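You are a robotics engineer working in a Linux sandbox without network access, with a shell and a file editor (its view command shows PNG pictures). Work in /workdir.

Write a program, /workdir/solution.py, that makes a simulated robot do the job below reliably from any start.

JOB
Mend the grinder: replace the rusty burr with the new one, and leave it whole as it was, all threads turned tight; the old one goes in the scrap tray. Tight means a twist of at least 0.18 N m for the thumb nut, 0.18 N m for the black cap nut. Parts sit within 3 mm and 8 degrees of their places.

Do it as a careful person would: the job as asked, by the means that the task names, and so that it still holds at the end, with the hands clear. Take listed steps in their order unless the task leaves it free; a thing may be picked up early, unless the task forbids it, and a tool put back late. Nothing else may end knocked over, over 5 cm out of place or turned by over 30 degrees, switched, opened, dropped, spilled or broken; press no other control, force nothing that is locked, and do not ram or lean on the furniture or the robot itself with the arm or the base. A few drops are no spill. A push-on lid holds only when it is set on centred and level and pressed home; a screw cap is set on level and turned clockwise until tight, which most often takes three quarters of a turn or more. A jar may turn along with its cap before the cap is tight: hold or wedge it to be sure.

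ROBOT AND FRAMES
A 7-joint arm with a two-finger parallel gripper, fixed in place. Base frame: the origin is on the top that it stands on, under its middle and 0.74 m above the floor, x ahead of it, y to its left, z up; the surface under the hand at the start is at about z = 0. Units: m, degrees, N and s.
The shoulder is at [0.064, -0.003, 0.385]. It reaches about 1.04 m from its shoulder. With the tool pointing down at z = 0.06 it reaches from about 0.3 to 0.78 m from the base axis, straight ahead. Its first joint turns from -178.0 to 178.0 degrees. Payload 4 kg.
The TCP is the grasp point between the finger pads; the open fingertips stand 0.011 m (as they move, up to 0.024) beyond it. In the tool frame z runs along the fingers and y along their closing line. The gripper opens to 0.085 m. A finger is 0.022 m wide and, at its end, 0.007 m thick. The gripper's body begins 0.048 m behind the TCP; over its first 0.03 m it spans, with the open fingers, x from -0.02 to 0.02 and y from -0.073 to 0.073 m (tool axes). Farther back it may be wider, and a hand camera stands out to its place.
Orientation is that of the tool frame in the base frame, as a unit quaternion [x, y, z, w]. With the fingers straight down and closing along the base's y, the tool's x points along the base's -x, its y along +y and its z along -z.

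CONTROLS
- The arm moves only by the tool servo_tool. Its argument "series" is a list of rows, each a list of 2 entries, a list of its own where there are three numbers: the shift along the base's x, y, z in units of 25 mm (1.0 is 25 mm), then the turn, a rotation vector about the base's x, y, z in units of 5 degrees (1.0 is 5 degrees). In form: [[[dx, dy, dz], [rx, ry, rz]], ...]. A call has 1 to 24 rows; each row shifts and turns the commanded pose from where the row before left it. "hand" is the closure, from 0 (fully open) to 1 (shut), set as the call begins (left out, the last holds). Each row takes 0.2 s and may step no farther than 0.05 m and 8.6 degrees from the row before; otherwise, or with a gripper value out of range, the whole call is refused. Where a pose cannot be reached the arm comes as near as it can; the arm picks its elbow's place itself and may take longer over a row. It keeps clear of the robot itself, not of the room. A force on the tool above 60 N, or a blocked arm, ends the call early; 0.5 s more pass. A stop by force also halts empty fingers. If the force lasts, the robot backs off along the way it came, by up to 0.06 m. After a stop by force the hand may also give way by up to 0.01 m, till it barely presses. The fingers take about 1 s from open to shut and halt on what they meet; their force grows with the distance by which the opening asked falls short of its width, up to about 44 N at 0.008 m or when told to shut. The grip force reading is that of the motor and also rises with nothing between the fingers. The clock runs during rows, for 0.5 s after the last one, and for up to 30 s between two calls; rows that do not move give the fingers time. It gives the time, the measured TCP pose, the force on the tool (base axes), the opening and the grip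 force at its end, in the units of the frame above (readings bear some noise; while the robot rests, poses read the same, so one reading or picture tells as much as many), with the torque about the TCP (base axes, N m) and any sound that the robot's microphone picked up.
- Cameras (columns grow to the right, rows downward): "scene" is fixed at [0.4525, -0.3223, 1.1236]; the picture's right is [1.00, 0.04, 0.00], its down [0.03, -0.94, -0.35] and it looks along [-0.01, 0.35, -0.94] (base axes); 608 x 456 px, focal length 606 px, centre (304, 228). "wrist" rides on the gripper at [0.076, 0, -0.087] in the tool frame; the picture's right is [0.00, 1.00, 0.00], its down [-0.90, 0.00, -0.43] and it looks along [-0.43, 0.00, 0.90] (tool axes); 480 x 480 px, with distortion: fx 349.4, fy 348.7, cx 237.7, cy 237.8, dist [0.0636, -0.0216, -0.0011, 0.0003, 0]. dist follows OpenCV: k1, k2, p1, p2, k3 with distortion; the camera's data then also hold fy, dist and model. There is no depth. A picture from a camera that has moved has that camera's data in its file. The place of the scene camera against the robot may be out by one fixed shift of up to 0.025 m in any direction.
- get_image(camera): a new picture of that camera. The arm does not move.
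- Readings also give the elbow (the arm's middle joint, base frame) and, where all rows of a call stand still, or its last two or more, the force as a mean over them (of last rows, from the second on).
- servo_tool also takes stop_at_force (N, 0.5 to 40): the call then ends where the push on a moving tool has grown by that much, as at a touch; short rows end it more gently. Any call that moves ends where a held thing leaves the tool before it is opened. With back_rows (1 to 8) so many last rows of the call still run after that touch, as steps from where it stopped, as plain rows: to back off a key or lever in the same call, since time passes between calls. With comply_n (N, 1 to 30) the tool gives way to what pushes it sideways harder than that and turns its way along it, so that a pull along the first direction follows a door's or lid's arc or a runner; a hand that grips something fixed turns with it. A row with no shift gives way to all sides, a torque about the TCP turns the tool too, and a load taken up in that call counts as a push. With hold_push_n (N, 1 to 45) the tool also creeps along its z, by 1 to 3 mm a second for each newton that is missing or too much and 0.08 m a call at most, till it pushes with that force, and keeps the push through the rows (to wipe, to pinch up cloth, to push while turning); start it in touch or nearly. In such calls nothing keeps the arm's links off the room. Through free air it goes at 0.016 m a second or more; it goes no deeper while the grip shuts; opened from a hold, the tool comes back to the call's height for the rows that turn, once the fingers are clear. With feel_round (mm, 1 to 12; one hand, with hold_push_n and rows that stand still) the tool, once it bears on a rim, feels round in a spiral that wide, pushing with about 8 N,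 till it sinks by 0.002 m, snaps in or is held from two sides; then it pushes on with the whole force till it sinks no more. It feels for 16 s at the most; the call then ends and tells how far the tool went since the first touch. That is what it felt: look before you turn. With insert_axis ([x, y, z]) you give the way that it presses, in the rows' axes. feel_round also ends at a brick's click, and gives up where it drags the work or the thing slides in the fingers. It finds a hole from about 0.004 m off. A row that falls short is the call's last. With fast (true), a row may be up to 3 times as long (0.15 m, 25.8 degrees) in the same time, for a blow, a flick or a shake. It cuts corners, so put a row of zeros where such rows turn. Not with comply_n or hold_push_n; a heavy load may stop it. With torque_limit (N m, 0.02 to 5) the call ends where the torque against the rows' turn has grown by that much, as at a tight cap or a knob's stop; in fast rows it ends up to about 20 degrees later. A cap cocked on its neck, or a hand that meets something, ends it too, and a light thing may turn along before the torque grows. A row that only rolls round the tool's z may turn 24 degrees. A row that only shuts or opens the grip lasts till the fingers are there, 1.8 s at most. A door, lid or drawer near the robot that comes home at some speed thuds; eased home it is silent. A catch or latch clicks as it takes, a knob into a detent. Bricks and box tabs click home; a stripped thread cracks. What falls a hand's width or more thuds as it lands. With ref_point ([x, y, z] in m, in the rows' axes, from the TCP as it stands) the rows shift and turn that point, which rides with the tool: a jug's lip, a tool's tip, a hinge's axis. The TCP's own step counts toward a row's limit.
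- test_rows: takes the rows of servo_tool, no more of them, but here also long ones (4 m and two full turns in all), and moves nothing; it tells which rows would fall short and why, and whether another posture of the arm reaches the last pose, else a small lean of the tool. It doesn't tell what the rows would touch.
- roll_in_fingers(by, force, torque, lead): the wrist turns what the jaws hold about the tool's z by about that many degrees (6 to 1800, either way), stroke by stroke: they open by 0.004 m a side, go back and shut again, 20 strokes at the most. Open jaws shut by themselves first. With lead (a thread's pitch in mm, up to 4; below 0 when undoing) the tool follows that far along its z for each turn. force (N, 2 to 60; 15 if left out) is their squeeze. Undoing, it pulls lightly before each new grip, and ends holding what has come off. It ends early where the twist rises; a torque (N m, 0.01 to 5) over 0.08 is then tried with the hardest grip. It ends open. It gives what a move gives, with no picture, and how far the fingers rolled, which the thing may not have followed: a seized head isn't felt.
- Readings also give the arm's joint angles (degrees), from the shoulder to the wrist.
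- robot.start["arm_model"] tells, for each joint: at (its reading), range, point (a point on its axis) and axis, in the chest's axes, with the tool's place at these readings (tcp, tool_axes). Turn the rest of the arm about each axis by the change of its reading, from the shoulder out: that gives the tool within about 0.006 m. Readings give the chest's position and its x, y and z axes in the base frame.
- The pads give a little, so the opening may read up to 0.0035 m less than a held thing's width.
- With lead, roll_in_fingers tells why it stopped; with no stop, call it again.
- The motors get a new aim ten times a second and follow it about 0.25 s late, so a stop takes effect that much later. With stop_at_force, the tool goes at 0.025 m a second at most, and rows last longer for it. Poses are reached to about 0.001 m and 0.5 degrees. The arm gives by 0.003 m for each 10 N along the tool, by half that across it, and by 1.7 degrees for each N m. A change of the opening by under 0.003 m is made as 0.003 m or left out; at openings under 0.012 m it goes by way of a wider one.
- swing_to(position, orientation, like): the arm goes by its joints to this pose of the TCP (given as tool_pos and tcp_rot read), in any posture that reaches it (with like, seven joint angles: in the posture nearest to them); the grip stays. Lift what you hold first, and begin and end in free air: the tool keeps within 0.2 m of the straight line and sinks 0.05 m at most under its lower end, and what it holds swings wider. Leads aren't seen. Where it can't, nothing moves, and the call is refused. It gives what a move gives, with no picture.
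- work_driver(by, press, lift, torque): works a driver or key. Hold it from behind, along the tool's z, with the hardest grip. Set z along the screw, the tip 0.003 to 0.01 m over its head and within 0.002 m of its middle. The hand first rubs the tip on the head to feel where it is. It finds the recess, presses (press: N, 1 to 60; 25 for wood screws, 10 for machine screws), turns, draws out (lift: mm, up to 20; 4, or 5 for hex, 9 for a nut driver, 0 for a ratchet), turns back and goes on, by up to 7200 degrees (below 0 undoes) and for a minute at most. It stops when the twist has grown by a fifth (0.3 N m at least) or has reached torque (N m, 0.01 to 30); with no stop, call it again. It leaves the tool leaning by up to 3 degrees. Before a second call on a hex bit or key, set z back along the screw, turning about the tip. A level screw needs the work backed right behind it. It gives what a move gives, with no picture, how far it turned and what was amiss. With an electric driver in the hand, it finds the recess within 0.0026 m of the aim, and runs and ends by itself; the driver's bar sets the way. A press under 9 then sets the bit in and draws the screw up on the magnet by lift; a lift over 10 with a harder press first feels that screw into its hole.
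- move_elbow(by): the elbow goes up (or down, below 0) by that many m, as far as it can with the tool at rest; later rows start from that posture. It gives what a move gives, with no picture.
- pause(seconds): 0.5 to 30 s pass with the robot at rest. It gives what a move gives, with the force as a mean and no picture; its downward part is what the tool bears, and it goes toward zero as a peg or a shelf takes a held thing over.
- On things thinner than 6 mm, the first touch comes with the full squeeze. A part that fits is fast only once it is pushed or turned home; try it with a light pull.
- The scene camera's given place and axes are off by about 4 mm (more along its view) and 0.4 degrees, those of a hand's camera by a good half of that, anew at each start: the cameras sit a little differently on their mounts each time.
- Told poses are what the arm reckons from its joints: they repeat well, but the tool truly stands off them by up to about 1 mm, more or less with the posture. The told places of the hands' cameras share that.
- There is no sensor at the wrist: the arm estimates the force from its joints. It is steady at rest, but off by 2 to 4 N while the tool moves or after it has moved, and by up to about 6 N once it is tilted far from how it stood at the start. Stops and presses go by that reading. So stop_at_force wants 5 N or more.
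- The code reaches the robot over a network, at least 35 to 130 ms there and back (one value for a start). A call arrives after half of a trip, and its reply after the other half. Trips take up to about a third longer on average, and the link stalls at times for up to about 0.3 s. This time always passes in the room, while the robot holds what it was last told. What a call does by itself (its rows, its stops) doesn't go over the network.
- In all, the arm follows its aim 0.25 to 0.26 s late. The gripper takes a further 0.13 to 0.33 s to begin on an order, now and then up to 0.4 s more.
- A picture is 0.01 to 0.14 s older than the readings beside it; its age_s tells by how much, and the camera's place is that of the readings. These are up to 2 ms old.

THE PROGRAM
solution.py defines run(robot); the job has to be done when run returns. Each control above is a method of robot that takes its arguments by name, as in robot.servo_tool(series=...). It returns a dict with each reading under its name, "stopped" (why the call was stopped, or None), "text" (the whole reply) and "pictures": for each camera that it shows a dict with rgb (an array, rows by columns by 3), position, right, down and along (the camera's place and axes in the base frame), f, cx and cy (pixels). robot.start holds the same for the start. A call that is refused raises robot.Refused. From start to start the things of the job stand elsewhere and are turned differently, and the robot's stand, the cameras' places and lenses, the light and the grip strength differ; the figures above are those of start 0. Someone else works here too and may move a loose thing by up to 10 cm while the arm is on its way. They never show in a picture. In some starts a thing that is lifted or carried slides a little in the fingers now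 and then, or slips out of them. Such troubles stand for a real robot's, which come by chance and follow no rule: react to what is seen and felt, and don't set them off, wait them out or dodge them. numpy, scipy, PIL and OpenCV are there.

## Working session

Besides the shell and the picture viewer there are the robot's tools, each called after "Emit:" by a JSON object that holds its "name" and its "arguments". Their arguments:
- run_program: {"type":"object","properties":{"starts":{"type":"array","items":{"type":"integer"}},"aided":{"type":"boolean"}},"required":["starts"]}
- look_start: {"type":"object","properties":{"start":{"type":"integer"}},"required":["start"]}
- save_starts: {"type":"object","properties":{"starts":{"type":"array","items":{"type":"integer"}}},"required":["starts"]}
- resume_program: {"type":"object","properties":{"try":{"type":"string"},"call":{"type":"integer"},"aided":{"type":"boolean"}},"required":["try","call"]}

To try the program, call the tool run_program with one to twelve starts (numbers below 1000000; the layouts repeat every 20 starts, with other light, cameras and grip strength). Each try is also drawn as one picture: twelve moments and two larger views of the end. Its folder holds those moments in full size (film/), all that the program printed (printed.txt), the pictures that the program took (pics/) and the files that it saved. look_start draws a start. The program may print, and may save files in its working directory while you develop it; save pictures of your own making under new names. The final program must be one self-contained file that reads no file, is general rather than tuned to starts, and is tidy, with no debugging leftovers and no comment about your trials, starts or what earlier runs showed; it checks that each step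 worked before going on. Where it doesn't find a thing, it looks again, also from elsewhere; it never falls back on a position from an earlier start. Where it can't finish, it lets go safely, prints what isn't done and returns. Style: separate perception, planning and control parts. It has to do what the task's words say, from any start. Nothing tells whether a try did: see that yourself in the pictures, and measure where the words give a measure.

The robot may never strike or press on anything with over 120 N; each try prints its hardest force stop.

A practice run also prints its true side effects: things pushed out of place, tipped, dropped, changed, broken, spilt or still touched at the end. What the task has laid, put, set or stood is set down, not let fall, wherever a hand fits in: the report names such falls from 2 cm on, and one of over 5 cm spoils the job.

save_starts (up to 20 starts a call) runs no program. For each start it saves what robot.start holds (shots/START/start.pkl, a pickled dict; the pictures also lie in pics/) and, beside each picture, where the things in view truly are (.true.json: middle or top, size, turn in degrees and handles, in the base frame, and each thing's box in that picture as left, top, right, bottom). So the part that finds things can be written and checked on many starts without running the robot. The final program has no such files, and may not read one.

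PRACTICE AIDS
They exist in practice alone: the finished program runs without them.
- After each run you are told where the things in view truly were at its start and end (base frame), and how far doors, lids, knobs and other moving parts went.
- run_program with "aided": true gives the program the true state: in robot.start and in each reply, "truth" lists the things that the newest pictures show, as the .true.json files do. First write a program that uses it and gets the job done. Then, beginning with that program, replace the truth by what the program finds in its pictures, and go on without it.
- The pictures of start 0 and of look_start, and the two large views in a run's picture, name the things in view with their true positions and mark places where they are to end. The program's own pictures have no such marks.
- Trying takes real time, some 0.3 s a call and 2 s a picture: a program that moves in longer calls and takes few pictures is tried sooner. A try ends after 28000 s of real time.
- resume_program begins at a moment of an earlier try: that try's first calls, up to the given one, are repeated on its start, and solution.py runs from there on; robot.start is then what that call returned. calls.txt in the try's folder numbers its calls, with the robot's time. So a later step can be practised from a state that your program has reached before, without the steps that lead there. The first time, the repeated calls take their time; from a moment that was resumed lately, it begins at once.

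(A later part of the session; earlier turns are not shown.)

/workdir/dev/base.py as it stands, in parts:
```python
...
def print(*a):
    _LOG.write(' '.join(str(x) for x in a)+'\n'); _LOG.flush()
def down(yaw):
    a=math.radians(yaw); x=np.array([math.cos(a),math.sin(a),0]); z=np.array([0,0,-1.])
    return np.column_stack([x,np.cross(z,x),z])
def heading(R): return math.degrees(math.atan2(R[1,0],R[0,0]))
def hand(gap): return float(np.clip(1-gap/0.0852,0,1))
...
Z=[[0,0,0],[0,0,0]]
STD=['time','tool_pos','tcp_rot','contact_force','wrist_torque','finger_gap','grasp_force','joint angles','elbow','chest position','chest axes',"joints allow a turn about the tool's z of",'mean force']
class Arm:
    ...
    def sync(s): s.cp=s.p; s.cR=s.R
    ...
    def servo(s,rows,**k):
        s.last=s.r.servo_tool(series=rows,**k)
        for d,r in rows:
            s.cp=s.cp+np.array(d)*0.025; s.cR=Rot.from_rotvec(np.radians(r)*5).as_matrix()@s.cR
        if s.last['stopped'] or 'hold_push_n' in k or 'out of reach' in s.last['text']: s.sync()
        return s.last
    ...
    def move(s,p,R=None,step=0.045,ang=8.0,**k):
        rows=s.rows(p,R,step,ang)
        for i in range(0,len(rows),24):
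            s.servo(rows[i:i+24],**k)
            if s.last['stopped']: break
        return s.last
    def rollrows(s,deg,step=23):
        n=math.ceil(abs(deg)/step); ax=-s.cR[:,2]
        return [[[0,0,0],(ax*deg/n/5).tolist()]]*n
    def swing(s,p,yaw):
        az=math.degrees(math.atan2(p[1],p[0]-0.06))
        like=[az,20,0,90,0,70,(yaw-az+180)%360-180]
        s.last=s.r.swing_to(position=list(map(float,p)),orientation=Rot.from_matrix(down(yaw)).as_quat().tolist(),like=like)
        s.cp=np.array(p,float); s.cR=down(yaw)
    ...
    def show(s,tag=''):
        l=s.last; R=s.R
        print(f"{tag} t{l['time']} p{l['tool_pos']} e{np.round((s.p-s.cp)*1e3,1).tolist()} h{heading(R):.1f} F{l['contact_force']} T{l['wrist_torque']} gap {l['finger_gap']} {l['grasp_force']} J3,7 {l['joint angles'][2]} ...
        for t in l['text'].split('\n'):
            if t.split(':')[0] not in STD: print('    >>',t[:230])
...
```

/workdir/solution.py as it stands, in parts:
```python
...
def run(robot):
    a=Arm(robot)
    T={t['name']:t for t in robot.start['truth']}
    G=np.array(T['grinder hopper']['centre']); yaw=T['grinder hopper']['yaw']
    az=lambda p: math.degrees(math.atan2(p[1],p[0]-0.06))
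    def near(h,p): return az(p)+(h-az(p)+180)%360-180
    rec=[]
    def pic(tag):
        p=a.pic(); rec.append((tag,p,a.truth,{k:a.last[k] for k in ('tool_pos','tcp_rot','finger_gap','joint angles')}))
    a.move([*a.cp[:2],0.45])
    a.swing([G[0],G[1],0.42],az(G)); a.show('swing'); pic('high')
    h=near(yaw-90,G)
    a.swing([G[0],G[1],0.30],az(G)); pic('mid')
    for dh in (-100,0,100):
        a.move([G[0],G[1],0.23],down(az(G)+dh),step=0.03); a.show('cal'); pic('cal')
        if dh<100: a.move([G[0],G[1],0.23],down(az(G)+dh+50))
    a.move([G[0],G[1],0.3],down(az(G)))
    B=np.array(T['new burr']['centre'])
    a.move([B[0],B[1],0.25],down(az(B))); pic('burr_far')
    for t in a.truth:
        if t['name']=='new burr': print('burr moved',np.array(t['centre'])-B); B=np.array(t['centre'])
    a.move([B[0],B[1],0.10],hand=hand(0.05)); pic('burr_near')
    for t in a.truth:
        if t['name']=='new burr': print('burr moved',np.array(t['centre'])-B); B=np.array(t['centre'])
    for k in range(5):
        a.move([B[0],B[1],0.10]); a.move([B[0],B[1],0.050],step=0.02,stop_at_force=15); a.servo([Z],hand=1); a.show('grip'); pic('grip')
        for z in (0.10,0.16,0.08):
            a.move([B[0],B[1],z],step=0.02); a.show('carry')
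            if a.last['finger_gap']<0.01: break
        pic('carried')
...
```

View /workdir/runs/008_start3/film.png

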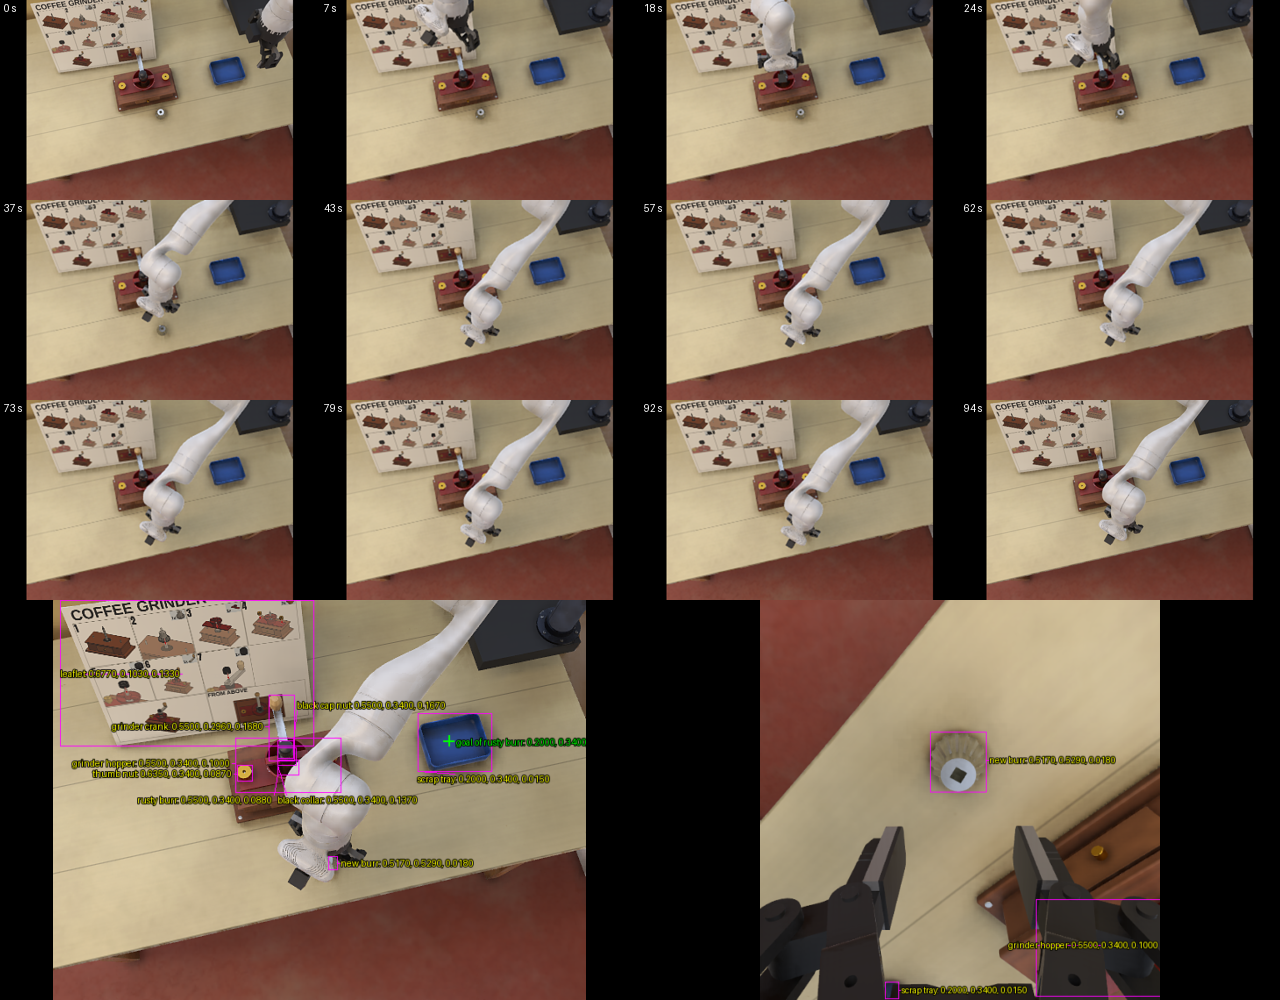

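```bash
cd /workdir; cat > dev/e8.py <<'EOF'
def run(robot):
    a=Arm(robot); rec=[]
    try: job(a,robot,rec)
    except Exception as e:
        import traceback; print(traceback.format_exc())
    pickle.dump(rec,open('rec.pkl','wb'))
def job(a,robot,rec):
    T={t['name']:t for t in robot.start['truth']}
    G=np.array(T['grinder hopper']['centre'][:2]); yaw=T['grinder hopper']['yaw']
    c,s=math.cos(math.radians(yaw)),math.sin(math.radians(yaw))
    W=lambda x,y: G+np.array([c*x-s*y,s*x+c*y])
    az=lambda p: math.degrees(math.atan2(p[1],p[0]-0.06))
    def near(h,p,per=360): return az(p)+(h-az(p)+per/2)%per-per/2
    seed=int(abs(T['new burr']['centre'][0])*1000)
    OFF={494:0.0,720:0.001,441:0.002,232:0.0015,87:0.0007}.get(seed,0.0005); print('OFF',OFF)
    off=OFF*np.array([0.8,0.6])
    def pic(tag,names=()):
        p=a.pic(names); rec.append((tag,p,a.truth,{k:a.last[k] for k in ('tool_pos','tcp_rot','finger_gap','joint angles')}))
    def go(xy,z,h=None,**k):
        if h is not None:
            d=near(h,xy)-near(heading(a.cR),a.cp)
            if abs(d)>150: a.move([*(a.cp[:2]+xy)/2,z],down(heading(a.cR)+d/2))
        a.move([*xy,z],None if h is None else down(h),**k)
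    def up(z,**k): a.move([*a.cp[:2],z],**k)
    def held():
        if a.last['finger_gap']<0.015: a.show('LOST'); raise RuntimeError('lost')
    busy=[(np.array(T['new burr']['centre'][:2]),0.05),(np.array(T['bmill scrap']['top'][:2]),0.09)]
    def spot(r,ys,xs):
        best=None
        for x in xs:
            for y in ys:
                p=W(x,y); d=np.linalg.norm(p-[0.06,0])
                if 0.3<d<0.68 and all(np.linalg.norm(p-q)>r+rq for q,rq in busy):
                    sc=math.hypot(x,y)
                    if best is None or sc<best[0]: best=(sc,p)
        busy.append((best[1],r)); return best[1]
    xs=np.arange(-0.4,0.4,0.01)
    try: P={'hopper':spot(0.10,[-0.15,-0.18],xs)}
    except: P={'hopper':spot(0.10,[0,-0.1],[-0.28,0.28])}
    for n in ('cap','collar','nutA','nutB'): P[n]=spot(0.035,[-0.13,-0.17,-0.21],xs)
    try: P['crank']=spot(0.04,[-0.20],xs)
    except: P['crank']=spot(0.04,[0.0],[-0.2,0.2,0.3,-0.3])
    print(P)
    def settle():
        tgt=a.cp.copy()
        for i in range(3):
            e=tgt-a.p
            if np.abs(e[:2]).max()<0.0003: break
            a.move(a.cp+0.7*e)
        return tgt
    def unscrew(xy,half):
        a.servo([Z]+a.rollrows(-half),hand=hand(0.036),torque_limit=0.6)
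        for k in range(20):
            a.servo([Z]+a.rollrows(2*half),hand=1)
            if k==0: a.show('turn0')
            if (k+1)*2*half>=1950:
                z=a.cp[2]
                a.servo([[[0,0,0.14],[0,0,0]],Z,Z])
                if a.p[2]-z>0.0015:
                    a.show(f'off after {(k+1)*2*half}'); a.servo([[[0,0,0.1],[0,0,0]]]+a.rollrows(-half)); return
                a.move([*xy,z])
            a.servo([Z]+a.rollrows(-2*half)+[[[0,0,2*half/360/25],[0,0,0]]],hand=hand(0.036))
        raise RuntimeError('stuck')
    GZ={}
    def put(n,h,z,gap,zt):
        up(zt,step=0.02); held(); go(P[n],zt,h); held(); pic('carry_'+n); up(z+0.004,step=0.03)
        up(z-0.008,step=0.001,stop_at_force=6); a.show('down '+n); GZ[n]=(a.p,h)
        a.servo([Z],hand=hand(gap)); up(z+0.05); pic('parked_'+n)
    def get(n,gap,name):
        p,h=GZ[n]; up(max(a.cp[2],0.22)); go(p[:2],0.22,h,hand=hand(gap)); up(p[2]+0.05); pic('fetch_'+n)
        up(p[2],step=0.02); a.servo([Z],hand=1); a.show('got '+n); held(); pic('grip_'+n,[name])
    def lower(z,tag,feel=True):
        for i in range(4):
            up(z-0.004,step=0.0015,stop_at_force=6); a.show(tag)
            if a.p[2]<z+0.0015: return True
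            if not feel: return False
            a.servo([Z,Z],hold_push_n=8,feel_round=3); a.show('  feel')
    def screw(xy,zseat,tag,mode):
        up(zseat,step=0.001,stop_at_force=6); a.show('on stud'); z0=a.p[2]; half=105
        for k in range(14):
            zc=a.p[2]-0.0015
            a.servo([Z,[[0,0,(zc-a.cp[2])/0.025],[0,0,0]]]+a.rollrows(-2*half),hand=1,torque_limit=0.3); a.show(f'in{k} dz {1e3*(a.p[2]-z0):.1f}')
            if a.last['stopped'] and k>5: break
            if k in(1,): pic('screwing',[tag])
            a.servo([Z]+[[[0,0,(a.p[2]-a.cp[2])/0.025],[0,0,0]]],hand=hand(0.036))
            a.servo(a.rollrows(near(az(xy)+half,xy)-near(heading(a.cR),xy)))
        pic('snug',[tag,'crank'])
        if mode=='steps':
            for k in range(16):
                a.servo(a.rollrows(-2)+[Z,Z]); a.show(f'step{k}')
                if abs(a.last['wrist_torque'][2])>1.3: break
        else:
            a.servo([Z],hand=hand(0.036)); a.move(a.p,down(az(xy)+40))
            a.last=robot.roll_in_fingers(by=80,torque=mode,lead=1.0,force=40); a.sync(); a.show('rollin')
        pic('tight',[tag,'crank'])
        a.servo([Z],hand=hand(0.04)); up(0.24); pic('after',[tag,'crank'])
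    up(0.45); a.swing([*G,0.32],az(G)); pic('mid')
    for dh in (-100,100,0): go(G,0.23,az(G)+dh); pic('cal')
    # cap
    go(G,0.22,az(G),hand=hand(0.04)); up(0.184,step=0.02); pic('at_cap'); unscrew(G,135); pic('held_cap',['cap'])
    put('cap',az(P['cap']),0.028,0.045,0.205)
    hc=yaw-90
    up(0.22); go(G,0.22,hc); pic('over_crank',['crank']); up(0.1695,step=0.02); a.servo([Z],hand=1); pic('held_crank',['crank'])
    put('crank',hc,0.0255,0.045,0.205)
    up(0.22); go(G,0.21,az(G),hand=hand(0.05)); pic('over_collar'); up(0.156,step=0.02); a.servo([Z],hand=1); pic('held_collar')
    put('collar',az(P['collar']),0.026,0.055,0.205)
    N={'nutA':W(-0.085,0),'nutB':W(0.085,0)}
    for n,xy in N.items():
        up(0.21); go(xy,0.21,az(xy),hand=hand(0.036)); up(0.16); pic('over_'+n); up(0.110,step=0.02); unscrew(xy,105); pic('held_'+n)
        up(0.17,step=0.02); put(n,az(P[n]),0.034,0.045,0.21)
    hh=near(yaw,G,180)
    up(0.22); go(G,0.21,hh,hand=hand(0.034)); pic('over_hopper'); up(0.140,step=0.004,stop_at_force=8); a.show('at boss'); a.servo([Z],hand=1); a.show('grip'); pic('held_hopper',['hopper'])
    zh=a.p[2]
    put('hopper',hh,zh-0.07,0.034,zh+0.11)
    up(0.22); go(G,0.21,az(G),hand=hand(0.04)); pic('over_rusty'); up(0.120,step=0.004,stop_at_force=8); a.show('at burr'); a.servo([Z],hand=1); a.show('grip'); pic('held_rusty')
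    up(0.235,step=0.01); a.show('lifted'); held(); tr=np.array(T['bmill scrap']['top'][:2]); go(tr,0.235,az(tr)); up(0.14); pic('over_tray'); up(0.06); up(0.045,step=0.001,stop_at_force=6); a.show('in tray')
    a.servo([Z],hand=hand(0.04)); up(0.16); pic('tray_done',['rusty'])
    for k in range(3):
        B=T['new burr']['centre'] if k==0 else B
        go(np.array(B[:2]),0.16,az(B),hand=hand(0.045)); pic('burr_far'); t=[t for t in a.truth if t['name']=='new burr'][0]; B=t['centre']
        hb=near(t['yaw'],B,90); go(np.array(B[:2]),0.16,hb); up(0.10); pic('burr_near'); up(0.050,step=0.02); a.servo([Z],hand=1); pic('grip_burr',['new burr'])
        if a.last['finger_gap']>0.015: break
        B=[t for t in a.truth if t['name']=='new burr'][0]['centre']; up(0.16)
    up(0.235,step=0.02); held(); go(G+off,0.235,near(yaw,G,90)); up(0.222); settle(); pic('hover_burr',['new burr'])
    lower(0.120,'burr'); pic('seated_burr',['new burr']); a.servo([Z],hand=hand(0.04)); up(0.21); pic('done_burr',['new burr'])
    get('hopper',0.034,'hopper'); up(zh+0.11,step=0.02); held(); go(G+off,zh+0.11,hh); up(zh+0.065); settle(); pic('hover_hopper',['hopper'])
    lower(zh,'hopper'); pic('seated_hopper',['hopper']); a.servo([Z],hand=hand(0.034)); up(0.21); pic('done_hopper',['hopper'])
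    for (n,xy),mode in zip(N.items(),(0.3,'steps')):
        get(n,0.045,'thumb'); up(0.21,step=0.02); held(); go(xy+off,0.21,az(xy)+105); up(0.130); settle(); pic('hover_'+n,['thumb'])
        screw(xy,0.110,'thumb',mode)
    get('collar',0.055,'collar'); up(0.21,step=0.02); held(); go(G+off,0.21,az(G)); up(0.198); settle(); pic('hover_collar',['collar'])
    lower(0.156,'collar'); a.servo([Z],hand=hand(0.05)); up(0.21); pic('done_collar',['collar'])
    get('crank',0.045,'crank'); up(0.21,step=0.02); held(); go(G+off,0.21,hc); up(0.198); settle(); pic('hover_crank',['crank'])
    lower(0.1695,'crank'); pic('seated_crank',['crank']); a.servo([Z],hand=hand(0.045)); up(0.22); pic('done_crank',['crank'])
    get('cap',0.045,'cap'); up(0.22,step=0.02); held(); go(G+off,0.22,az(G)+105); up(0.20); settle(); pic('hover_cap',['cap'])
    screw(G,0.184,'cap',0.5 if OFF<0.0012 else 'steps')
    go(G,0.26,hc); pic('end',['cap','crank','collar','thumb','hopper','burr'])
EOF
cat dev/base.py dev/e8.py > solution.py
```

```text
(no output)
```

Emit:
{"name": "run_program", "arguments": {"starts": [13,14,8,5,9], "aided": true}}

```text
start 13: the program ran to its end; ended at 104 s after 34 calls; force stops 0; side effects: bmill top is still touched; picture: runs/009_start13/film.png
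truly, at the start (base frame, m): new burr middle [0.494, 0.004, 0.018], turned 77.0 degrees; grinder hopper middle [0.34, -0.15, 0.1], turned 90.0 degrees; black collar middle [0.34, -0.15, 0.137], turned 90.0 degrees; grinder crank middle [0.296, -0.15, 0.168], turned 180.0 degrees; thumb nut middle [0.34, -0.235, 0.087], turned 90.0 degrees; thumb nut middle [0.34, -0.065, 0.087], turned 90.0 degrees; black cap nut middle [0.34, -0.15, 0.167], turned 90.0 degrees; rusty burr middle [0.34, -0.15, 0.088], turned 90.0 degrees; bmill scrap top [0.34, 0.2, 0.004], turned 90.0 degrees
truly, at the end (base frame, m): new burr middle [0.494, 0.004, 0.018], turned 77.0 degrees; grinder hopper middle [0.34, -0.15, 0.1], turned 90.0 degrees; black collar middle [0.34, -0.15, 0.137], turned 90.0 degrees; grinder crank middle [0.296, -0.15, 0.168], turned -180.0 degrees; thumb nut middle [0.34, -0.235, 0.087], turned 90.0 degrees; thumb nut middle [0.34, -0.065, 0.087], turned 90.0 degrees; black cap nut middle [0.34, -0.15, 0.172], turned -68.0 degrees; rusty burr middle [0.34, -0.15, 0.088], turned 90.0 degrees; bmill scrap top [0.34, 0.2, 0.004], turned 90.0 degrees; leaflet middle [0.128, -0.436, 0.133], turned 103.0 degrees; scrap tray middle [0.34, 0.2, 0.015], turned 90.0 degrees

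start 14: the program ran to its end; ended at 0 s after 0 calls; force stops 0; side effects: none; picture: runs/009_start14/film.png
truly, at the start (base frame, m): new burr middle [0.72, 0.129, 0.018], turned 4.0 degrees; grinder hopper middle [0.55, 0.06, 0.1], turned 0.0 degrees; black collar middle [0.55, 0.06, 0.137], turned 0.0 degrees; grinder crank middle [0.55, 0.104, 0.168], turned 90.0 degrees; thumb nut middle [0.465, 0.06, 0.087], turned 0.0 degrees; thumb nut middle [0.635, 0.06, 0.087], turned 0.0 degrees; black cap nut middle [0.55, 0.06, 0.167], turned 0.0 degrees; rusty burr middle [0.55, 0.06, 0.088], turned 0.0 degrees; bmill scrap top [0.716, -0.069, 0.004], turned -173.0 degrees
truly, at the end (base frame, m): new burr middle [0.72, 0.129, 0.018], turned 4.0 degrees; grinder hopper middle [0.55, 0.06, 0.1], turned 0.0 degrees; black collar middle [0.55, 0.06, 0.137], turned 0.0 degrees; grinder crank middle [0.55, 0.104, 0.168], turned 90.0 degrees; thumb nut middle [0.465, 0.06, 0.087], turned 0.0 degrees; thumb nut middle [0.635, 0.06, 0.087], turned 0.0 degrees; black cap nut middle [0.55, 0.06, 0.167], turned 0.0 degrees; rusty burr middle [0.55, 0.06, 0.088], turned 0.0 degrees; bmill scrap top [0.716, -0.069, 0.004], turned -173.0 degrees

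start 8: the program ran to its end; ended at 249 s after 98 calls; force stops 0; side effects: none; picture: runs/009_start8/film.png
truly, at the start (base frame, m): new burr middle [0.441, 0.04, 0.018], turned 136.0 degrees; grinder hopper middle [0.559, -0.148, 0.1], turned 135.0 degrees; black collar middle [0.559, -0.148, 0.137], turned 135.0 degrees; grinder crank middle [0.528, -0.179, 0.168], turned -135.0 degrees; thumb nut middle [0.619, -0.208, 0.087], turned 135.0 degrees; thumb nut middle [0.499, -0.088, 0.087], turned 135.0 degrees; black cap nut middle [0.559, -0.148, 0.167], turned 135.0 degrees; rusty burr middle [0.559, -0.148, 0.088], turned 135.0 degrees; bmill scrap top [0.311, 0.099, 0.004], turned 135.0 degrees
truly, at the end (base frame, m): new burr middle [0.441, 0.04, 0.018], turned 136.0 degrees; grinder hopper middle [0.559, -0.148, 0.1], turned 135.0 degrees; black collar middle [0.616, 0.092, 0.007], turned 163.0 degrees; grinder crank middle [0.464, 0.166, 0.024], turned -135.0 degrees; thumb nut middle [0.619, -0.208, 0.093], turned -34.0 degrees; thumb nut middle [0.499, -0.088, 0.087], turned 135.0 degrees; black cap nut middle [0.552, 0.043, 0.011], turned 27.0 degrees; rusty burr middle [0.559, -0.148, 0.088], turned 135.0 degrees; bmill scrap top [0.311, 0.099, 0.004], turned 135.0 degrees; leaflet middle [0.426, -0.403, 0.133], turned 134.0 degrees

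start 5: the program ran to its end; ended at 134 s after 62 calls; force stops 6, the hardest at 107 N; side effects: bmill top is still touched; picture: runs/009_start5/film.png
truly, at the start (base frame, m): new burr middle [0.232, -0.681, 0.018], turned 141.0 degrees; grinder hopper middle [0.11, -0.5, 0.1], turned -90.0 degrees; black collar middle [0.11, -0.5, 0.137], turned -90.0 degrees; grinder crank middle [0.154, -0.5, 0.168], turned 0.0 degrees; thumb nut middle [0.11, -0.415, 0.087], turned -90.0 degrees; thumb nut middle [0.11, -0.585, 0.087], turned -90.0 degrees; black cap nut middle [0.11, -0.5, 0.167], turned -90.0 degrees; rusty burr middle [0.11, -0.5, 0.088], turned -90.0 degrees; bmill scrap top [0.105, -0.718, 0.004], turned 151.0 degrees; leaflet middle [0.341, -0.244, 0.133], turned -88.0 degrees
truly, at the end (base frame, m): new burr middle [0.232, -0.681, 0.018], turned 141.0 degrees; grinder hopper middle [0.11, -0.5, 0.1], turned -90.0 degrees; black collar middle [0.11, -0.5, 0.138], turned -89.0 degrees; grinder crank middle [0.157, -0.5, 0.162], turned 0.0 degrees; thumb nut middle [0.11, -0.415, 0.087], turned -90.0 degrees; thumb nut middle [0.11, -0.585, 0.087], turned -90.0 degrees; black cap nut middle [0.11, -0.5, 0.172], turned 64.0 degrees; rusty burr middle [0.11, -0.5, 0.088], turned -90.0 degrees; bmill scrap top [0.105, -0.718, 0.004], turned 151.0 degrees; scrap tray middle [0.105, -0.718, 0.015], turned 151.0 degrees; leaflet middle [0.341, -0.244, 0.133], turned -88.0 degrees

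start 9: the program ran to its end; ended at 978 s after 433 calls; force stops 0; side effects: none; picture: runs/009_start9/film.png
truly, at the start (base frame, m): new burr middle [0.087, 0.415, 0.018], turned 27.0 degrees; grinder hopper middle [0.5, 0.29, 0.1], turned -180.0 degrees; black collar middle [0.5, 0.29, 0.137], turned 180.0 degrees; grinder crank middle [0.5, 0.246, 0.168], turned -90.0 degrees; thumb nut middle [0.585, 0.29, 0.087], turned -180.0 degrees; thumb nut middle [0.415, 0.29, 0.087], turned -180.0 degrees; black cap nut middle [0.5, 0.29, 0.167], turned -180.0 degrees; rusty burr middle [0.5, 0.29, 0.088], turned -180.0 degrees; bmill scrap top [0.15, 0.29, 0.004], turned 180.0 degrees
truly, at the end (base frame, m): new burr middle [0.501, 0.29, 0.088], turned -90.0 degrees; grinder hopper middle [0.501, 0.29, 0.1], turned -180.0 degrees; black collar middle [0.501, 0.291, 0.137], turned 178.0 degrees; grinder crank middle [0.497, 0.246, 0.168], turned -94.0 degrees; thumb nut middle [0.585, 0.29, 0.087], turned -70.0 degrees; thumb nut middle [0.415, 0.29, 0.087], turned -66.0 degrees; black cap nut middle [0.5, 0.29, 0.167], turned 114.0 degrees; rusty burr middle [0.15, 0.29, 0.022], turned -141.0 degrees; bmill scrap top [0.15, 0.29, 0.004], turned -180.0 degrees; leaflet middle [0.786, 0.06, 0.133], turned -168.0 degrees; scrap tray middle [0.15, 0.29, 0.015], turned -180.0 degrees
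```

```bash
cd /workdir; cat > dev/short.py <<'EOF'
import sys,re
for l in open(sys.argv[1]):
    l=l.rstrip()
    if 'stops so far' in l: continue
    l=l.replace("the force on the tool changed by as much as was asked; the commanded pose now lies on the row's line, as far along as the tool got",'force')
    l=re.sub(r' J3,7.*','',l); l=re.sub(r'p\[[-\d.]+, [-\d.]+, ([-\d.]+)\]',r'z\1',l); l=re.sub(r'T\[[-\d.]+, [-\d.]+, ([-\d.]+)\]',r'T\1',l)
    print(l.replace(', ',','))
EOF
python3 dev/short.py runs/009_start13/log.txt | cut -c1-200
```

```text
OFF 0.0
{'hopper': array([ 0.49,-0.15]),'cap': array([ 0.47,-0.29]),'collar': array([ 0.47,-0.36]),'nutA': array([ 0.55,-0.28]),'nutB': array([0.47,0.09]),'crank': array([ 0.54,-0.39])}
turn0 t32.5 z0.1849 e[-0.1,-0.6,0.9] h106.8 F[-2.7,-1.0,3.5] T0.12 gap 0.027 39.7
off after 2160 t99.2 z0.1908 e[0.3,-0.9,-2.0] h106.7 F[0.7,-3.0,-5.7] T0.14 gap 0.027 39.3
    TRUE black cap nut [0.34,-0.15,0.173] -49.0 0
LOST t103.7 z0.2005 e[0.0,0.0,0.0] h-32.0 F[0.1,-0.3,-2.6] T0.23 gap 0.0 31.9
    >> stopped in row 4: the arm was blocked; the commanded pose is now the measured one
Traceback (most recent call last):
  File "solution.py",line 72,in run
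    try: job(a,robot,rec)
         ~~~^^^^^^^^^^^^^
  File "solution.py",line 170,in job
    put('cap',az(P['cap']),0.028,0.045,0.205)
    ~~~^^^^^^^^^^^^^^^^^^^^^^^^^^^^^^^^^^^^^^
  File "solution.py",line 135,in put
    up(zt,step=0.02); held(); go(P[n],zt,h); held(); pic('carry_'+n); up(z+0.004,step=0.03)
                                             ~~~~^^
  File "solution.py",line 95,in held
    if a.last['finger_gap']<0.015: a.show('LOST'); raise RuntimeError('lost')
                                                   ^^^^^^^^^^^^^^^^^^^^^^^^^^
RuntimeError: lost
```

```bash
cd /workdir; python3 dev/short.py runs/009_start9/log.txt | cut -c1-170 | grep -v -E '^in[1-7] |stopped in row .*force$|TRUE grinder crank .*0.024\]' | tail -n +3 | sed 's/ gap / g/; s/    TRUE//'
```

```text
turn0 t33.2 z0.1849 e[0.0,0.0,0.9] h168.6 F[-2.3,-0.7,2.1] T-0.18 g0.0264 38.6
off after 2160 t107.5 z0.1938 e[-0.2,0.6,1.0] h168.4 F[0.3,-0.5,0.0] T-0.12 g0.0268 38.9
 black cap nut [0.5,0.291,0.179] 52.0 0
down cap t117.0 z0.028 e[0.0,0.0,0.0] h54.3 F[-0.6,-0.5,1.6] T0.15 g0.0268 39.1
 grinder crank [0.5,0.243,0.162] -90.0 12
 grinder crank [0.5,0.243,0.162] -90.0 12
down crank t133.5 z0.024 e[0.0,0.0,0.0] h90.2 F[0.0,-0.1,1.7] T0.1 g0.024 38.8
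down collar t152.1 z0.0254 e[0.0,0.0,0.0] h58.3 F[-0.2,0.3,0.9] T0.15 g0.0329 38.4
turn0 t167.3 z0.1104 e[-0.1,-0.1,0.4] h133.8 F[-1.1,0.0,0.4] T-0.12 g0.0248 39.1
off after 2310 t258.4 z0.1194 e[-0.5,-0.2,0.1] h134.0 F[-0.2,-0.2,-0.7] T-0.11 g0.0268 39.0
down nutA t269.5 z0.0345 e[0.0,0.0,0.0] h61.3 F[-1.2,-0.2,1.2] T0.0 g0.0268 39.3
turn0 t283.6 z0.1107 e[0.5,-0.2,0.7] h144.5 F[0.5,-2.0,1.0] T-0.01 g0.0252 38.9
off after 2310 t370.4 z0.1191 e[-0.1,0.2,-0.2] h144.1 F[2.0,-3.4,-1.3] T-0.09 g0.0264 38.8
down nutB t381.2 z0.0347 e[0.0,0.0,0.0] h64.3 F[-0.3,-0.9,1.1] T0.13 g0.0264 39.0
at boss t392.1 z0.1395 e[-0.7,-0.7,-0.5] h0.1 F[0.5,-0.8,0.4] T0.12 g0.0336 0.1
grip t393.5 z0.1397 e[-0.7,-0.7,-0.3] h0.1 F[0.6,-0.7,0.2] T0.05 g0.026 38.7
 grinder hopper [0.5,0.29,0.1] -180.0 0
down hopper t401.5 z0.0699 e[0.0,0.0,0.0] h0.0 F[-0.2,1.4,-0.8] T0.0 g0.026 39.1
at burr t412.2 z0.1192 e[0.0,-1.0,-0.8] h33.2 F[0.3,-0.4,-0.1] T0.33 g0.0396 0.0
grip t413.7 z0.1196 e[0.0,-0.8,-0.4] h33.2 F[0.1,-0.4,0.2] T0.29 g0.0244 38.9
lifted t416.8 z0.2353 e[-0.2,-0.7,0.3] h33.2 F[-1.2,-0.2,-0.8] T-0.15 g0.0244 39.0
in tray t424.3 z0.0536 e[0.0,0.0,0.0] h72.8 F[0.8,-1.2,-0.9] T0.2 g0.0244 38.7
 rusty burr [0.15,0.29,0.022] -141.0 0
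 new burr [0.087,0.415,0.018] 27.0 0
 new burr [0.501,0.29,0.19] -90.0 0
burr t459.9 z0.1204 e[0.0,0.0,0.0] h-0.1 F[0.4,0.9,-0.7] T0.16 g0.0248 38.6
 new burr [0.5,0.29,0.088] -90.0 0
 new burr [0.501,0.29,0.088] -90.0 0
got hopper t468.7 z0.0692 e[0.4,-0.2,-0.7] h0.3 F[-0.6,-0.7,0.4] T0.0 g0.026 38.7
 grinder hopper [0.5,0.44,0.03] 180.0 0
 grinder hopper [0.501,0.291,0.165] -180.0 0
hopper t485.2 z0.1393 e[0.0,0.0,0.0] h0.3 F[0.5,0.2,-1.2] T0.11 g0.026 38.9
 grinder hopper [0.501,0.29,0.1] -180.0 0
 grinder hopper [0.501,0.29,0.1] -180.0 0
got nutA t495.5 z0.034 e[-0.9,0.1,-0.5] h60.9 F[-0.1,-0.6,0.9] T0.17 g0.0264 39.0
 thumb nut [0.289,0.419,0.011] -110.0 0
 thumb nut [0.3,0.501,0.011] -107.0 0
 thumb nut [0.585,0.291,0.107] -37.0 0
 thumb nut [0.3,0.501,0.011] -107.0 0
on stud t507.3 z0.1189 e[0.0,0.0,0.0] h133.8 F[-0.3,-0.8,0.3] T0.11 g0.0264 38.6
in0 dz -2.7 t511.4 z0.1162 e[-0.6,-1.1,-1.2] h-76.6 F[-0.3,-4.7,-5.0] T-0.08 g0.0248 39.1
 thumb nut [0.585,0.29,0.092] -87.0 0
 thumb nut [0.3,0.501,0.011] -107.0 0
in8 dz -4.8 t595.0 z0.1141 e[-0.5,-0.4,0.9] h-76.2 F[1.0,-1.9,1.0] T0.01 g0.0268 38.6
in9 dz -5.4 t607.6 z0.1135 e[-0.5,-0.8,0.1] h-76.5 F[-1.2,-4.5,0.5] T0.2 g0.0248 38.4
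in10 dz -5.5 t616.5 z0.1134 e[0.0,0.0,0.0] h35.2 F[0.1,0.2,1.0] T-0.2 g0.0264 38.7
    >> stopped in row 8: the torque grew by the amount asked; the commanded pose is now the measured one
 thumb nut [0.585,0.29,0.087] -65.0 0
 thumb nut [0.3,0.501,0.011] -107.0 0
rollin t633.9 z0.1137 e[0.0,0.0,0.0] h42.6 F[-0.4,0.0,0.4] T-0.16 g0.0404 0.0
    >> fingers rolled: 22.0
    >> strokes: 2
    >> stopped: the twist at the wrist rose to the torque asked for
 thumb nut [0.585,0.29,0.087] -70.0 0
 thumb nut [0.3,0.501,0.011] -107.0 0
 thumb nut [0.585,0.29,0.087] -70.0 0
 thumb nut [0.3,0.501,0.011] -107.0 0
got nutB t643.5 z0.035 e[0.3,-0.1,0.3] h64.2 F[-0.9,-0.7,0.6] T-0.07 g0.0264 39.0
 thumb nut [0.585,0.29,0.087] -70.0 0
 thumb nut [0.3,0.501,0.011] -106.0 0
 thumb nut [0.585,0.29,0.087] -70.0 0
 thumb nut [0.414,0.29,0.106] -27.0 0
on stud t656.5 z0.117 e[0.0,0.0,0.0] h144.0 F[0.0,-0.9,0.3] T0.05 g0.0264 39.0
in0 dz -0.8 t660.3 z0.1162 e[-0.3,-0.1,0.7] h-66.2 F[-1.6,-1.6,3.6] T0.21 g0.0248 38.7
 thumb nut [0.585,0.29,0.087] -70.0 0
 thumb nut [0.415,0.29,0.092] -74.0 0
in8 dz -4.6 t742.2 z0.1124 e[-0.7,0.9,0.6] h-65.6 F[-3.1,0.8,4.7] T0.04 g0.0268 38.7
in9 dz -5.3 t752.4 z0.1117 e[-0.5,0.3,0.5] h-65.7 F[-0.8,-1.1,3.8] T0.03 g0.0248 38.6
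in10 dz -6.0 t761.2 z0.111 e[0.0,0.0,0.0] h9.1 F[-1.3,0.2,1.0] T-0.23 g0.0248 39.1
    >> stopped in row 9: the torque grew by the amount asked; the commanded pose is now the measured one
 thumb nut [0.585,0.29,0.087] -70.0 0
 thumb nut [0.415,0.29,0.087] -59.0 0
step0 t762.6 z0.111 e[0.1,0.0,0.0] h8.3 F[-0.6,0.0,0.6] T0.58 g0.0248 38.8
step1 t763.8 z0.111 e[0.0,-0.1,0.0] h6.5 F[-0.6,-0.8,0.5] T0.5 g0.0252 38.7
step2 t765.0 z0.111 e[0.0,-0.1,0.0] h4.5 F[-0.7,0.3,2.6] T0.25 g0.0252 38.7
step3 t766.3 z0.111 e[0.0,-0.1,0.0] h2.5 F[-1.2,0.2,2.4] T0.3 g0.0252 39.2
step4 t767.5 z0.1109 e[0.0,-0.1,-0.1] h0.6 F[0.0,0.9,1.3] T0.47 g0.0252 38.4
step5 t768.7 z0.1109 e[0.0,-0.1,-0.1] h-1.5 F[0.2,0.4,1.1] T0.58 g0.0256 38.4
step6 t769.9 z0.1109 e[0.0,-0.2,-0.1] h-3.6 F[0.0,0.4,1.5] T0.46 g0.026 39.0
step7 t771.2 z0.1109 e[0.0,-0.2,-0.1] h-5.6 F[-0.5,0.3,3.0] T0.19 g0.026 38.7
step8 t772.4 z0.1109 e[0.0,-0.2,-0.1] h-7.8 F[0.6,1.1,1.1] T0.53 g0.0264 38.7
step9 t773.6 z0.1108 e[0.0,-0.2,-0.2] h-9.9 F[-0.9,0.6,2.6] T0.1 g0.0264 38.6
step10 t774.9 z0.1108 e[0.1,-0.2,-0.2] h-11.9 F[-0.5,0.4,1.2] T0.37 g0.0264 39.0
step11 t776.1 z0.1108 e[0.1,-0.2,-0.2] h-13.8 F[-1.2,0.2,2.2] T0.27 g0.0268 39.2
step12 t777.4 z0.1108 e[-0.1,-0.2,-0.2] h-15.7 F[-1.5,-0.1,1.6] T0.16 g0.0268 39.1
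step13 t778.6 z0.1108 e[0.1,-0.3,-0.2] h-18.1 F[-0.9,0.2,2.5] T0.11 g0.0268 38.6
step14 t779.8 z0.1107 e[0.1,-0.3,-0.3] h-20.0 F[-0.3,0.4,1.3] T0.1 g0.0268 39.0
step15 t781.1 z0.1107 e[0.1,-0.3,-0.3] h-21.8 F[-0.6,-0.5,1.7] T0.06 g0.0268 38.5
 thumb nut [0.585,0.29,0.087] -70.0 0
 thumb nut [0.415,0.29,0.087] -67.0 0
 thumb nut [0.585,0.29,0.087] -70.0 0
 thumb nut [0.415,0.29,0.087] -67.0 0
got collar t792.1 z0.0257 e[0.3,0.4,0.3] h58.7 F[-0.4,-0.1,1.1] T0.06 g0.0329 38.3
 black collar [0.37,0.499,0.007] -153.0 0
 black collar [0.5,0.29,0.179] -178.0 0
collar t807.0 z0.1557 e[0.0,0.0,0.0] h33.9 F[-0.5,0.3,1.3] T0.09 g0.0329 39.0
 black collar [0.5,0.29,0.137] -178.0 0
got crank t816.7 z0.0241 e[0.2,-0.1,0.1] h90.2 F[-0.7,0.2,2.1] T0.03 g0.024 38.9
 grinder crank [0.5,0.246,0.198] -90.0 0
crank t830.5 z0.1679 e[0.0,0.0,0.0] h90.0 F[-1.6,-0.4,1.5] T0.16 g0.024 38.6
 grinder crank [0.5,0.246,0.168] -90.0 0
 grinder crank [0.5,0.243,0.162] -90.0 13
got cap t839.9 z0.0283 e[0.5,0.2,0.3] h54.6 F[-1.8,-0.4,1.6] T0.13 g0.0268 38.5
 black cap nut [0.36,0.421,0.011] 72.0 0
 black cap nut [0.5,0.291,0.183] 156.0 1
on stud t852.2 z0.1925 e[0.0,0.0,0.0] h138.4 F[-0.6,-1.3,1.8] T0.22 g0.0268 39.0
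in0 dz -3.0 t856.3 z0.1895 e[-0.5,-1.0,-1.5] h-71.9 F[-1.4,-4.4,-5.6] T-0.02 g0.0268 38.7
 black cap nut [0.5,0.29,0.172] 94.0 0
in8 dz -5.4 t941.2 z0.1871 e[-0.4,-0.9,-0.3] h-72.0 F[-3.7,-3.2,1.1] T0.19 g0.0268 38.9
in9 dz -6.1 t951.5 z0.1864 e[-0.2,-1.3,0.7] h-72.0 F[-4.3,-4.1,3.4] T0.0 g0.0264 38.6
in10 dz -5.7 t960.6 z0.1868 e[0.0,0.0,0.0] h63.2 F[-2.1,0.5,1.3] T-0.08 g0.0264 38.7
    >> stopped in row 6: the torque grew by the amount asked; the commanded pose is now the measured one
 grinder crank [0.498,0.246,0.168] -94.0 0
 black cap nut [0.5,0.29,0.167] 136.0 0
rollin t972.5 z0.1859 e[0.0,0.0,0.0] h-6.3 F[0.4,-0.3,0.6] T0.21 g0.0391 0.0
    >> fingers rolled: 80.0
    >> strokes: 2
 grinder crank [0.497,0.246,0.168] -94.0 0
 black cap nut [0.5,0.29,0.167] 114.0 0
 grinder crank [0.497,0.246,0.168] -94.0 0
 black cap nut [0.5,0.29,0.167] 114.0 0
 new burr [0.501,0.29,0.088] -90.0 0
 grinder hopper [0.501,0.29,0.1] -180.0 0
 black collar [0.501,0.291,0.137] 178.0 0
 grinder crank [0.497,0.246,0.168] -94.0 0
 thumb nut [0.585,0.29,0.087] -70.0 0
 thumb nut [0.415,0.29,0.087] -66.0 0
 black cap nut [0.5,0.29,0.167] 114.0 0
 rusty burr [0.15,0.29,0.022] -141.0 0
```

```bash
cd /workdir; cat > dev/e9.py <<'EOF'
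def run(robot):
    a=Arm(robot)
    T={t['name']:t for t in robot.start['truth']}
    G=np.array(T['grinder hopper']['centre'][:2]); yaw=T['grinder hopper']['yaw']
    c,s=math.cos(math.radians(yaw)),math.sin(math.radians(yaw))
    W=lambda x,y: G+np.array([c*x-s*y,s*x+c*y])
    az=lambda p: math.degrees(math.atan2(p[1],p[0]-0.06))
    def tr(tag,names):
        a.pic(); print(tag,[(t['name'][-5:],t['centre'],round((t['yaw']-yaw+180)%360-180),t['tilt']) for t in a.truth if any(n in t['name'] for n in names)],'gap',a.last['finger_gap'],a.last['grasp_force'],'T',a.last['wrist_torque'][2],'h%.1f'%heading(a.R),[l[:60] for l in a.last['text'].split('\n') if l.split(':')[0] not in STD])
    def up(z,**k): a.move([*a.cp[:2],z],**k)
    up(0.45); a.swing([*G,0.26],az(G)+30)
    a.move([*G,0.22],hand=hand(0.04)); up(0.184,step=0.02)
    a.servo([Z],hand=1); a.servo(a.rollrows(120),hand=1); tr('loosened',['cap','crank'])
    a.servo([Z],hand=hand(0.036)); a.move([*G,0.184],down(az(G)+100)); a.servo([Z],hand=1)
    a.servo(a.rollrows(-80),torque_limit=0.25); tr('free',['cap','crank'])
    for L in (0.15,0.2,0.25,0.3,0.35,0.4,0.5,0.7):
        a.servo(a.rollrows(-48,step=4),torque_limit=L); tr(f'L{L}',['cap','crank'])
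        if L in (0.3,0.4):
            a.servo([Z],hand=hand(0.036)); a.move([*G,0.184],down(az(G)+60)); a.servo([Z],hand=1)
    a.servo([Z],hand=hand(0.036)); a.move([*G,0.184],down(az(G)+60)); a.servo([Z],hand=1); a.servo(a.rollrows(-120)); tr('hard',['cap','crank'])
    a.servo([Z],hand=hand(0.04)); up(0.24)
    h=az(G)+(yaw+90-az(G)+90)%180-90
    K=W(0,0.088); a.move([*K,0.24],down(h)); up(0.198,step=0.02); a.servo([Z],hand=1); tr('knob',['cap','crank'])
    for dx in (-0.003,-0.006,-0.009,0,0.004,0.008,0):
        a.move([*W(dx,0.088),0.198],step=0.001,stop_at_force=12); print('   F',a.last['contact_force']); tr(f'dx{dx}',['cap','crank'])
    a.servo([Z],hand=hand(0.04)); up(0.26); tr('released',['cap','crank'])
    N=W(0.085,0); h=az(N)+(yaw-az(N)+90)%180-90
    a.move([*N,0.26],down(h)); 
    if abs((h-yaw+180)%360-180)>90: N=W(-0.085,0); a.move([*N,0.26],down(h))
    a.move([*N,0.15],hand=hand(0.036)); up(0.110,step=0.02); a.move([*N,0.11],down(h-50)); a.servo([Z],hand=1); a.servo(a.rollrows(100)); tr('loosened',['thumb'])
    a.servo(a.rollrows(-60),torque_limit=0.25); tr('free',['thumb'])
    a.servo([Z],hand=hand(0.036)); a.move([*N,0.11],down(h+50)); a.servo([Z],hand=1)
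    for L in (0.15,0.2,0.25,0.3,0.35,0.4,0.5,0.7):
        a.servo(a.rollrows(-48,step=4),torque_limit=L); tr(f'L{L}',['thumb'])
        if heading(a.R)-h<-5:
            a.servo([Z],hand=hand(0.036)); a.move([*N,0.11],down(h+50)); a.servo([Z],hand=1)
    a.servo([Z],hand=hand(0.036)); a.move([*N,0.11],down(h+50)); a.servo([Z],hand=1); a.servo(a.rollrows(-100)); tr('hard',['thumb'])
    a.servo([Z],hand=hand(0.036)); up(0.26)
EOF
cat dev/base.py dev/e9.py > solution.py
```

```text
(no output)
```

Emit:
{"name": "run_program", "arguments": {"starts": [0,1], "aided": true}}

```text
start 0: the program ran to its end; ended at 127 s after 100 calls; force stops 0; side effects: none; picture: runs/010_start0/film.png
truly, at the start (base frame, m): new burr middle [0.732, 0.013, 0.018], turned -91.0 degrees; grinder hopper middle [0.45, 0.16, 0.1], turned 0.0 degrees; black collar middle [0.45, 0.16, 0.137], turned 0.0 degrees; grinder crank middle [0.45, 0.204, 0.168], turned 90.0 degrees; thumb nut middle [0.365, 0.16, 0.087], turned 0.0 degrees; thumb nut middle [0.535, 0.16, 0.087], turned 0.0 degrees; black cap nut middle [0.45, 0.16, 0.167], turned 0.0 degrees; rusty burr middle [0.45, 0.16, 0.088], turned 0.0 degrees; bmill scrap top [0.8, 0.16, 0.004], turned 0.0 degrees; leaflet middle [0.151, 0.381, 0.133], turned -10.0 degrees
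truly, at the end (base frame, m): new burr middle [0.732, 0.013, 0.018], turned -91.0 degrees; grinder hopper middle [0.45, 0.16, 0.1], turned 0.0 degrees; black collar middle [0.45, 0.16, 0.137], turned 0.0 degrees; grinder crank middle [0.45, 0.204, 0.168], turned 90.0 degrees; thumb nut middle [0.365, 0.16, 0.087], turned 0.0 degrees; thumb nut middle [0.535, 0.16, 0.087], turned -35.0 degrees; black cap nut middle [0.45, 0.16, 0.167], turned -30.0 degrees; rusty burr middle [0.45, 0.16, 0.088], turned 0.0 degrees; bmill scrap top [0.8, 0.16, 0.004], turned 0.0 degrees; scrap tray middle [0.8, 0.16, 0.015], turned 0.0 degrees

start 1: the program ran to its end; ended at 124 s after 101 calls; force stops 0; side effects: none; picture: runs/010_start1/film.png
truly, at the start (base frame, m): new burr middle [0.395, 0.423, 0.018], turned -112.0 degrees; grinder hopper middle [0.5, 0.29, 0.1], turned -180.0 degrees; black collar middle [0.5, 0.29, 0.137], turned 180.0 degrees; grinder crank middle [0.5, 0.246, 0.168], turned -90.0 degrees; thumb nut middle [0.585, 0.29, 0.087], turned -180.0 degrees; thumb nut middle [0.415, 0.29, 0.087], turned -180.0 degrees; black cap nut middle [0.5, 0.29, 0.167], turned -180.0 degrees; rusty burr middle [0.5, 0.29, 0.088], turned -180.0 degrees; bmill scrap top [0.233, 0.404, 0.004], turned -108.0 degrees; scrap tray middle [0.233, 0.404, 0.015], turned -108.0 degrees
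truly, at the end (base frame, m): new burr middle [0.395, 0.423, 0.018], turned -112.0 degrees; grinder hopper middle [0.5, 0.29, 0.1], turned -180.0 degrees; black collar middle [0.5, 0.29, 0.137], turned 180.0 degrees; grinder crank middle [0.5, 0.246, 0.168], turned -91.0 degrees; thumb nut middle [0.585, 0.29, 0.087], turned 145.0 degrees; thumb nut middle [0.415, 0.29, 0.087], turned -180.0 degrees; black cap nut middle [0.5, 0.29, 0.167], turned 149.0 degrees; rusty burr middle [0.5, 0.29, 0.088], turned -180.0 degrees; bmill scrap top [0.233, 0.404, 0.004], turned -108.0 degrees; leaflet middle [0.764, 0.016, 0.133], turned 174.0 degrees; scrap tray middle [0.233, 0.404, 0.015], turned -108.0 degrees
```

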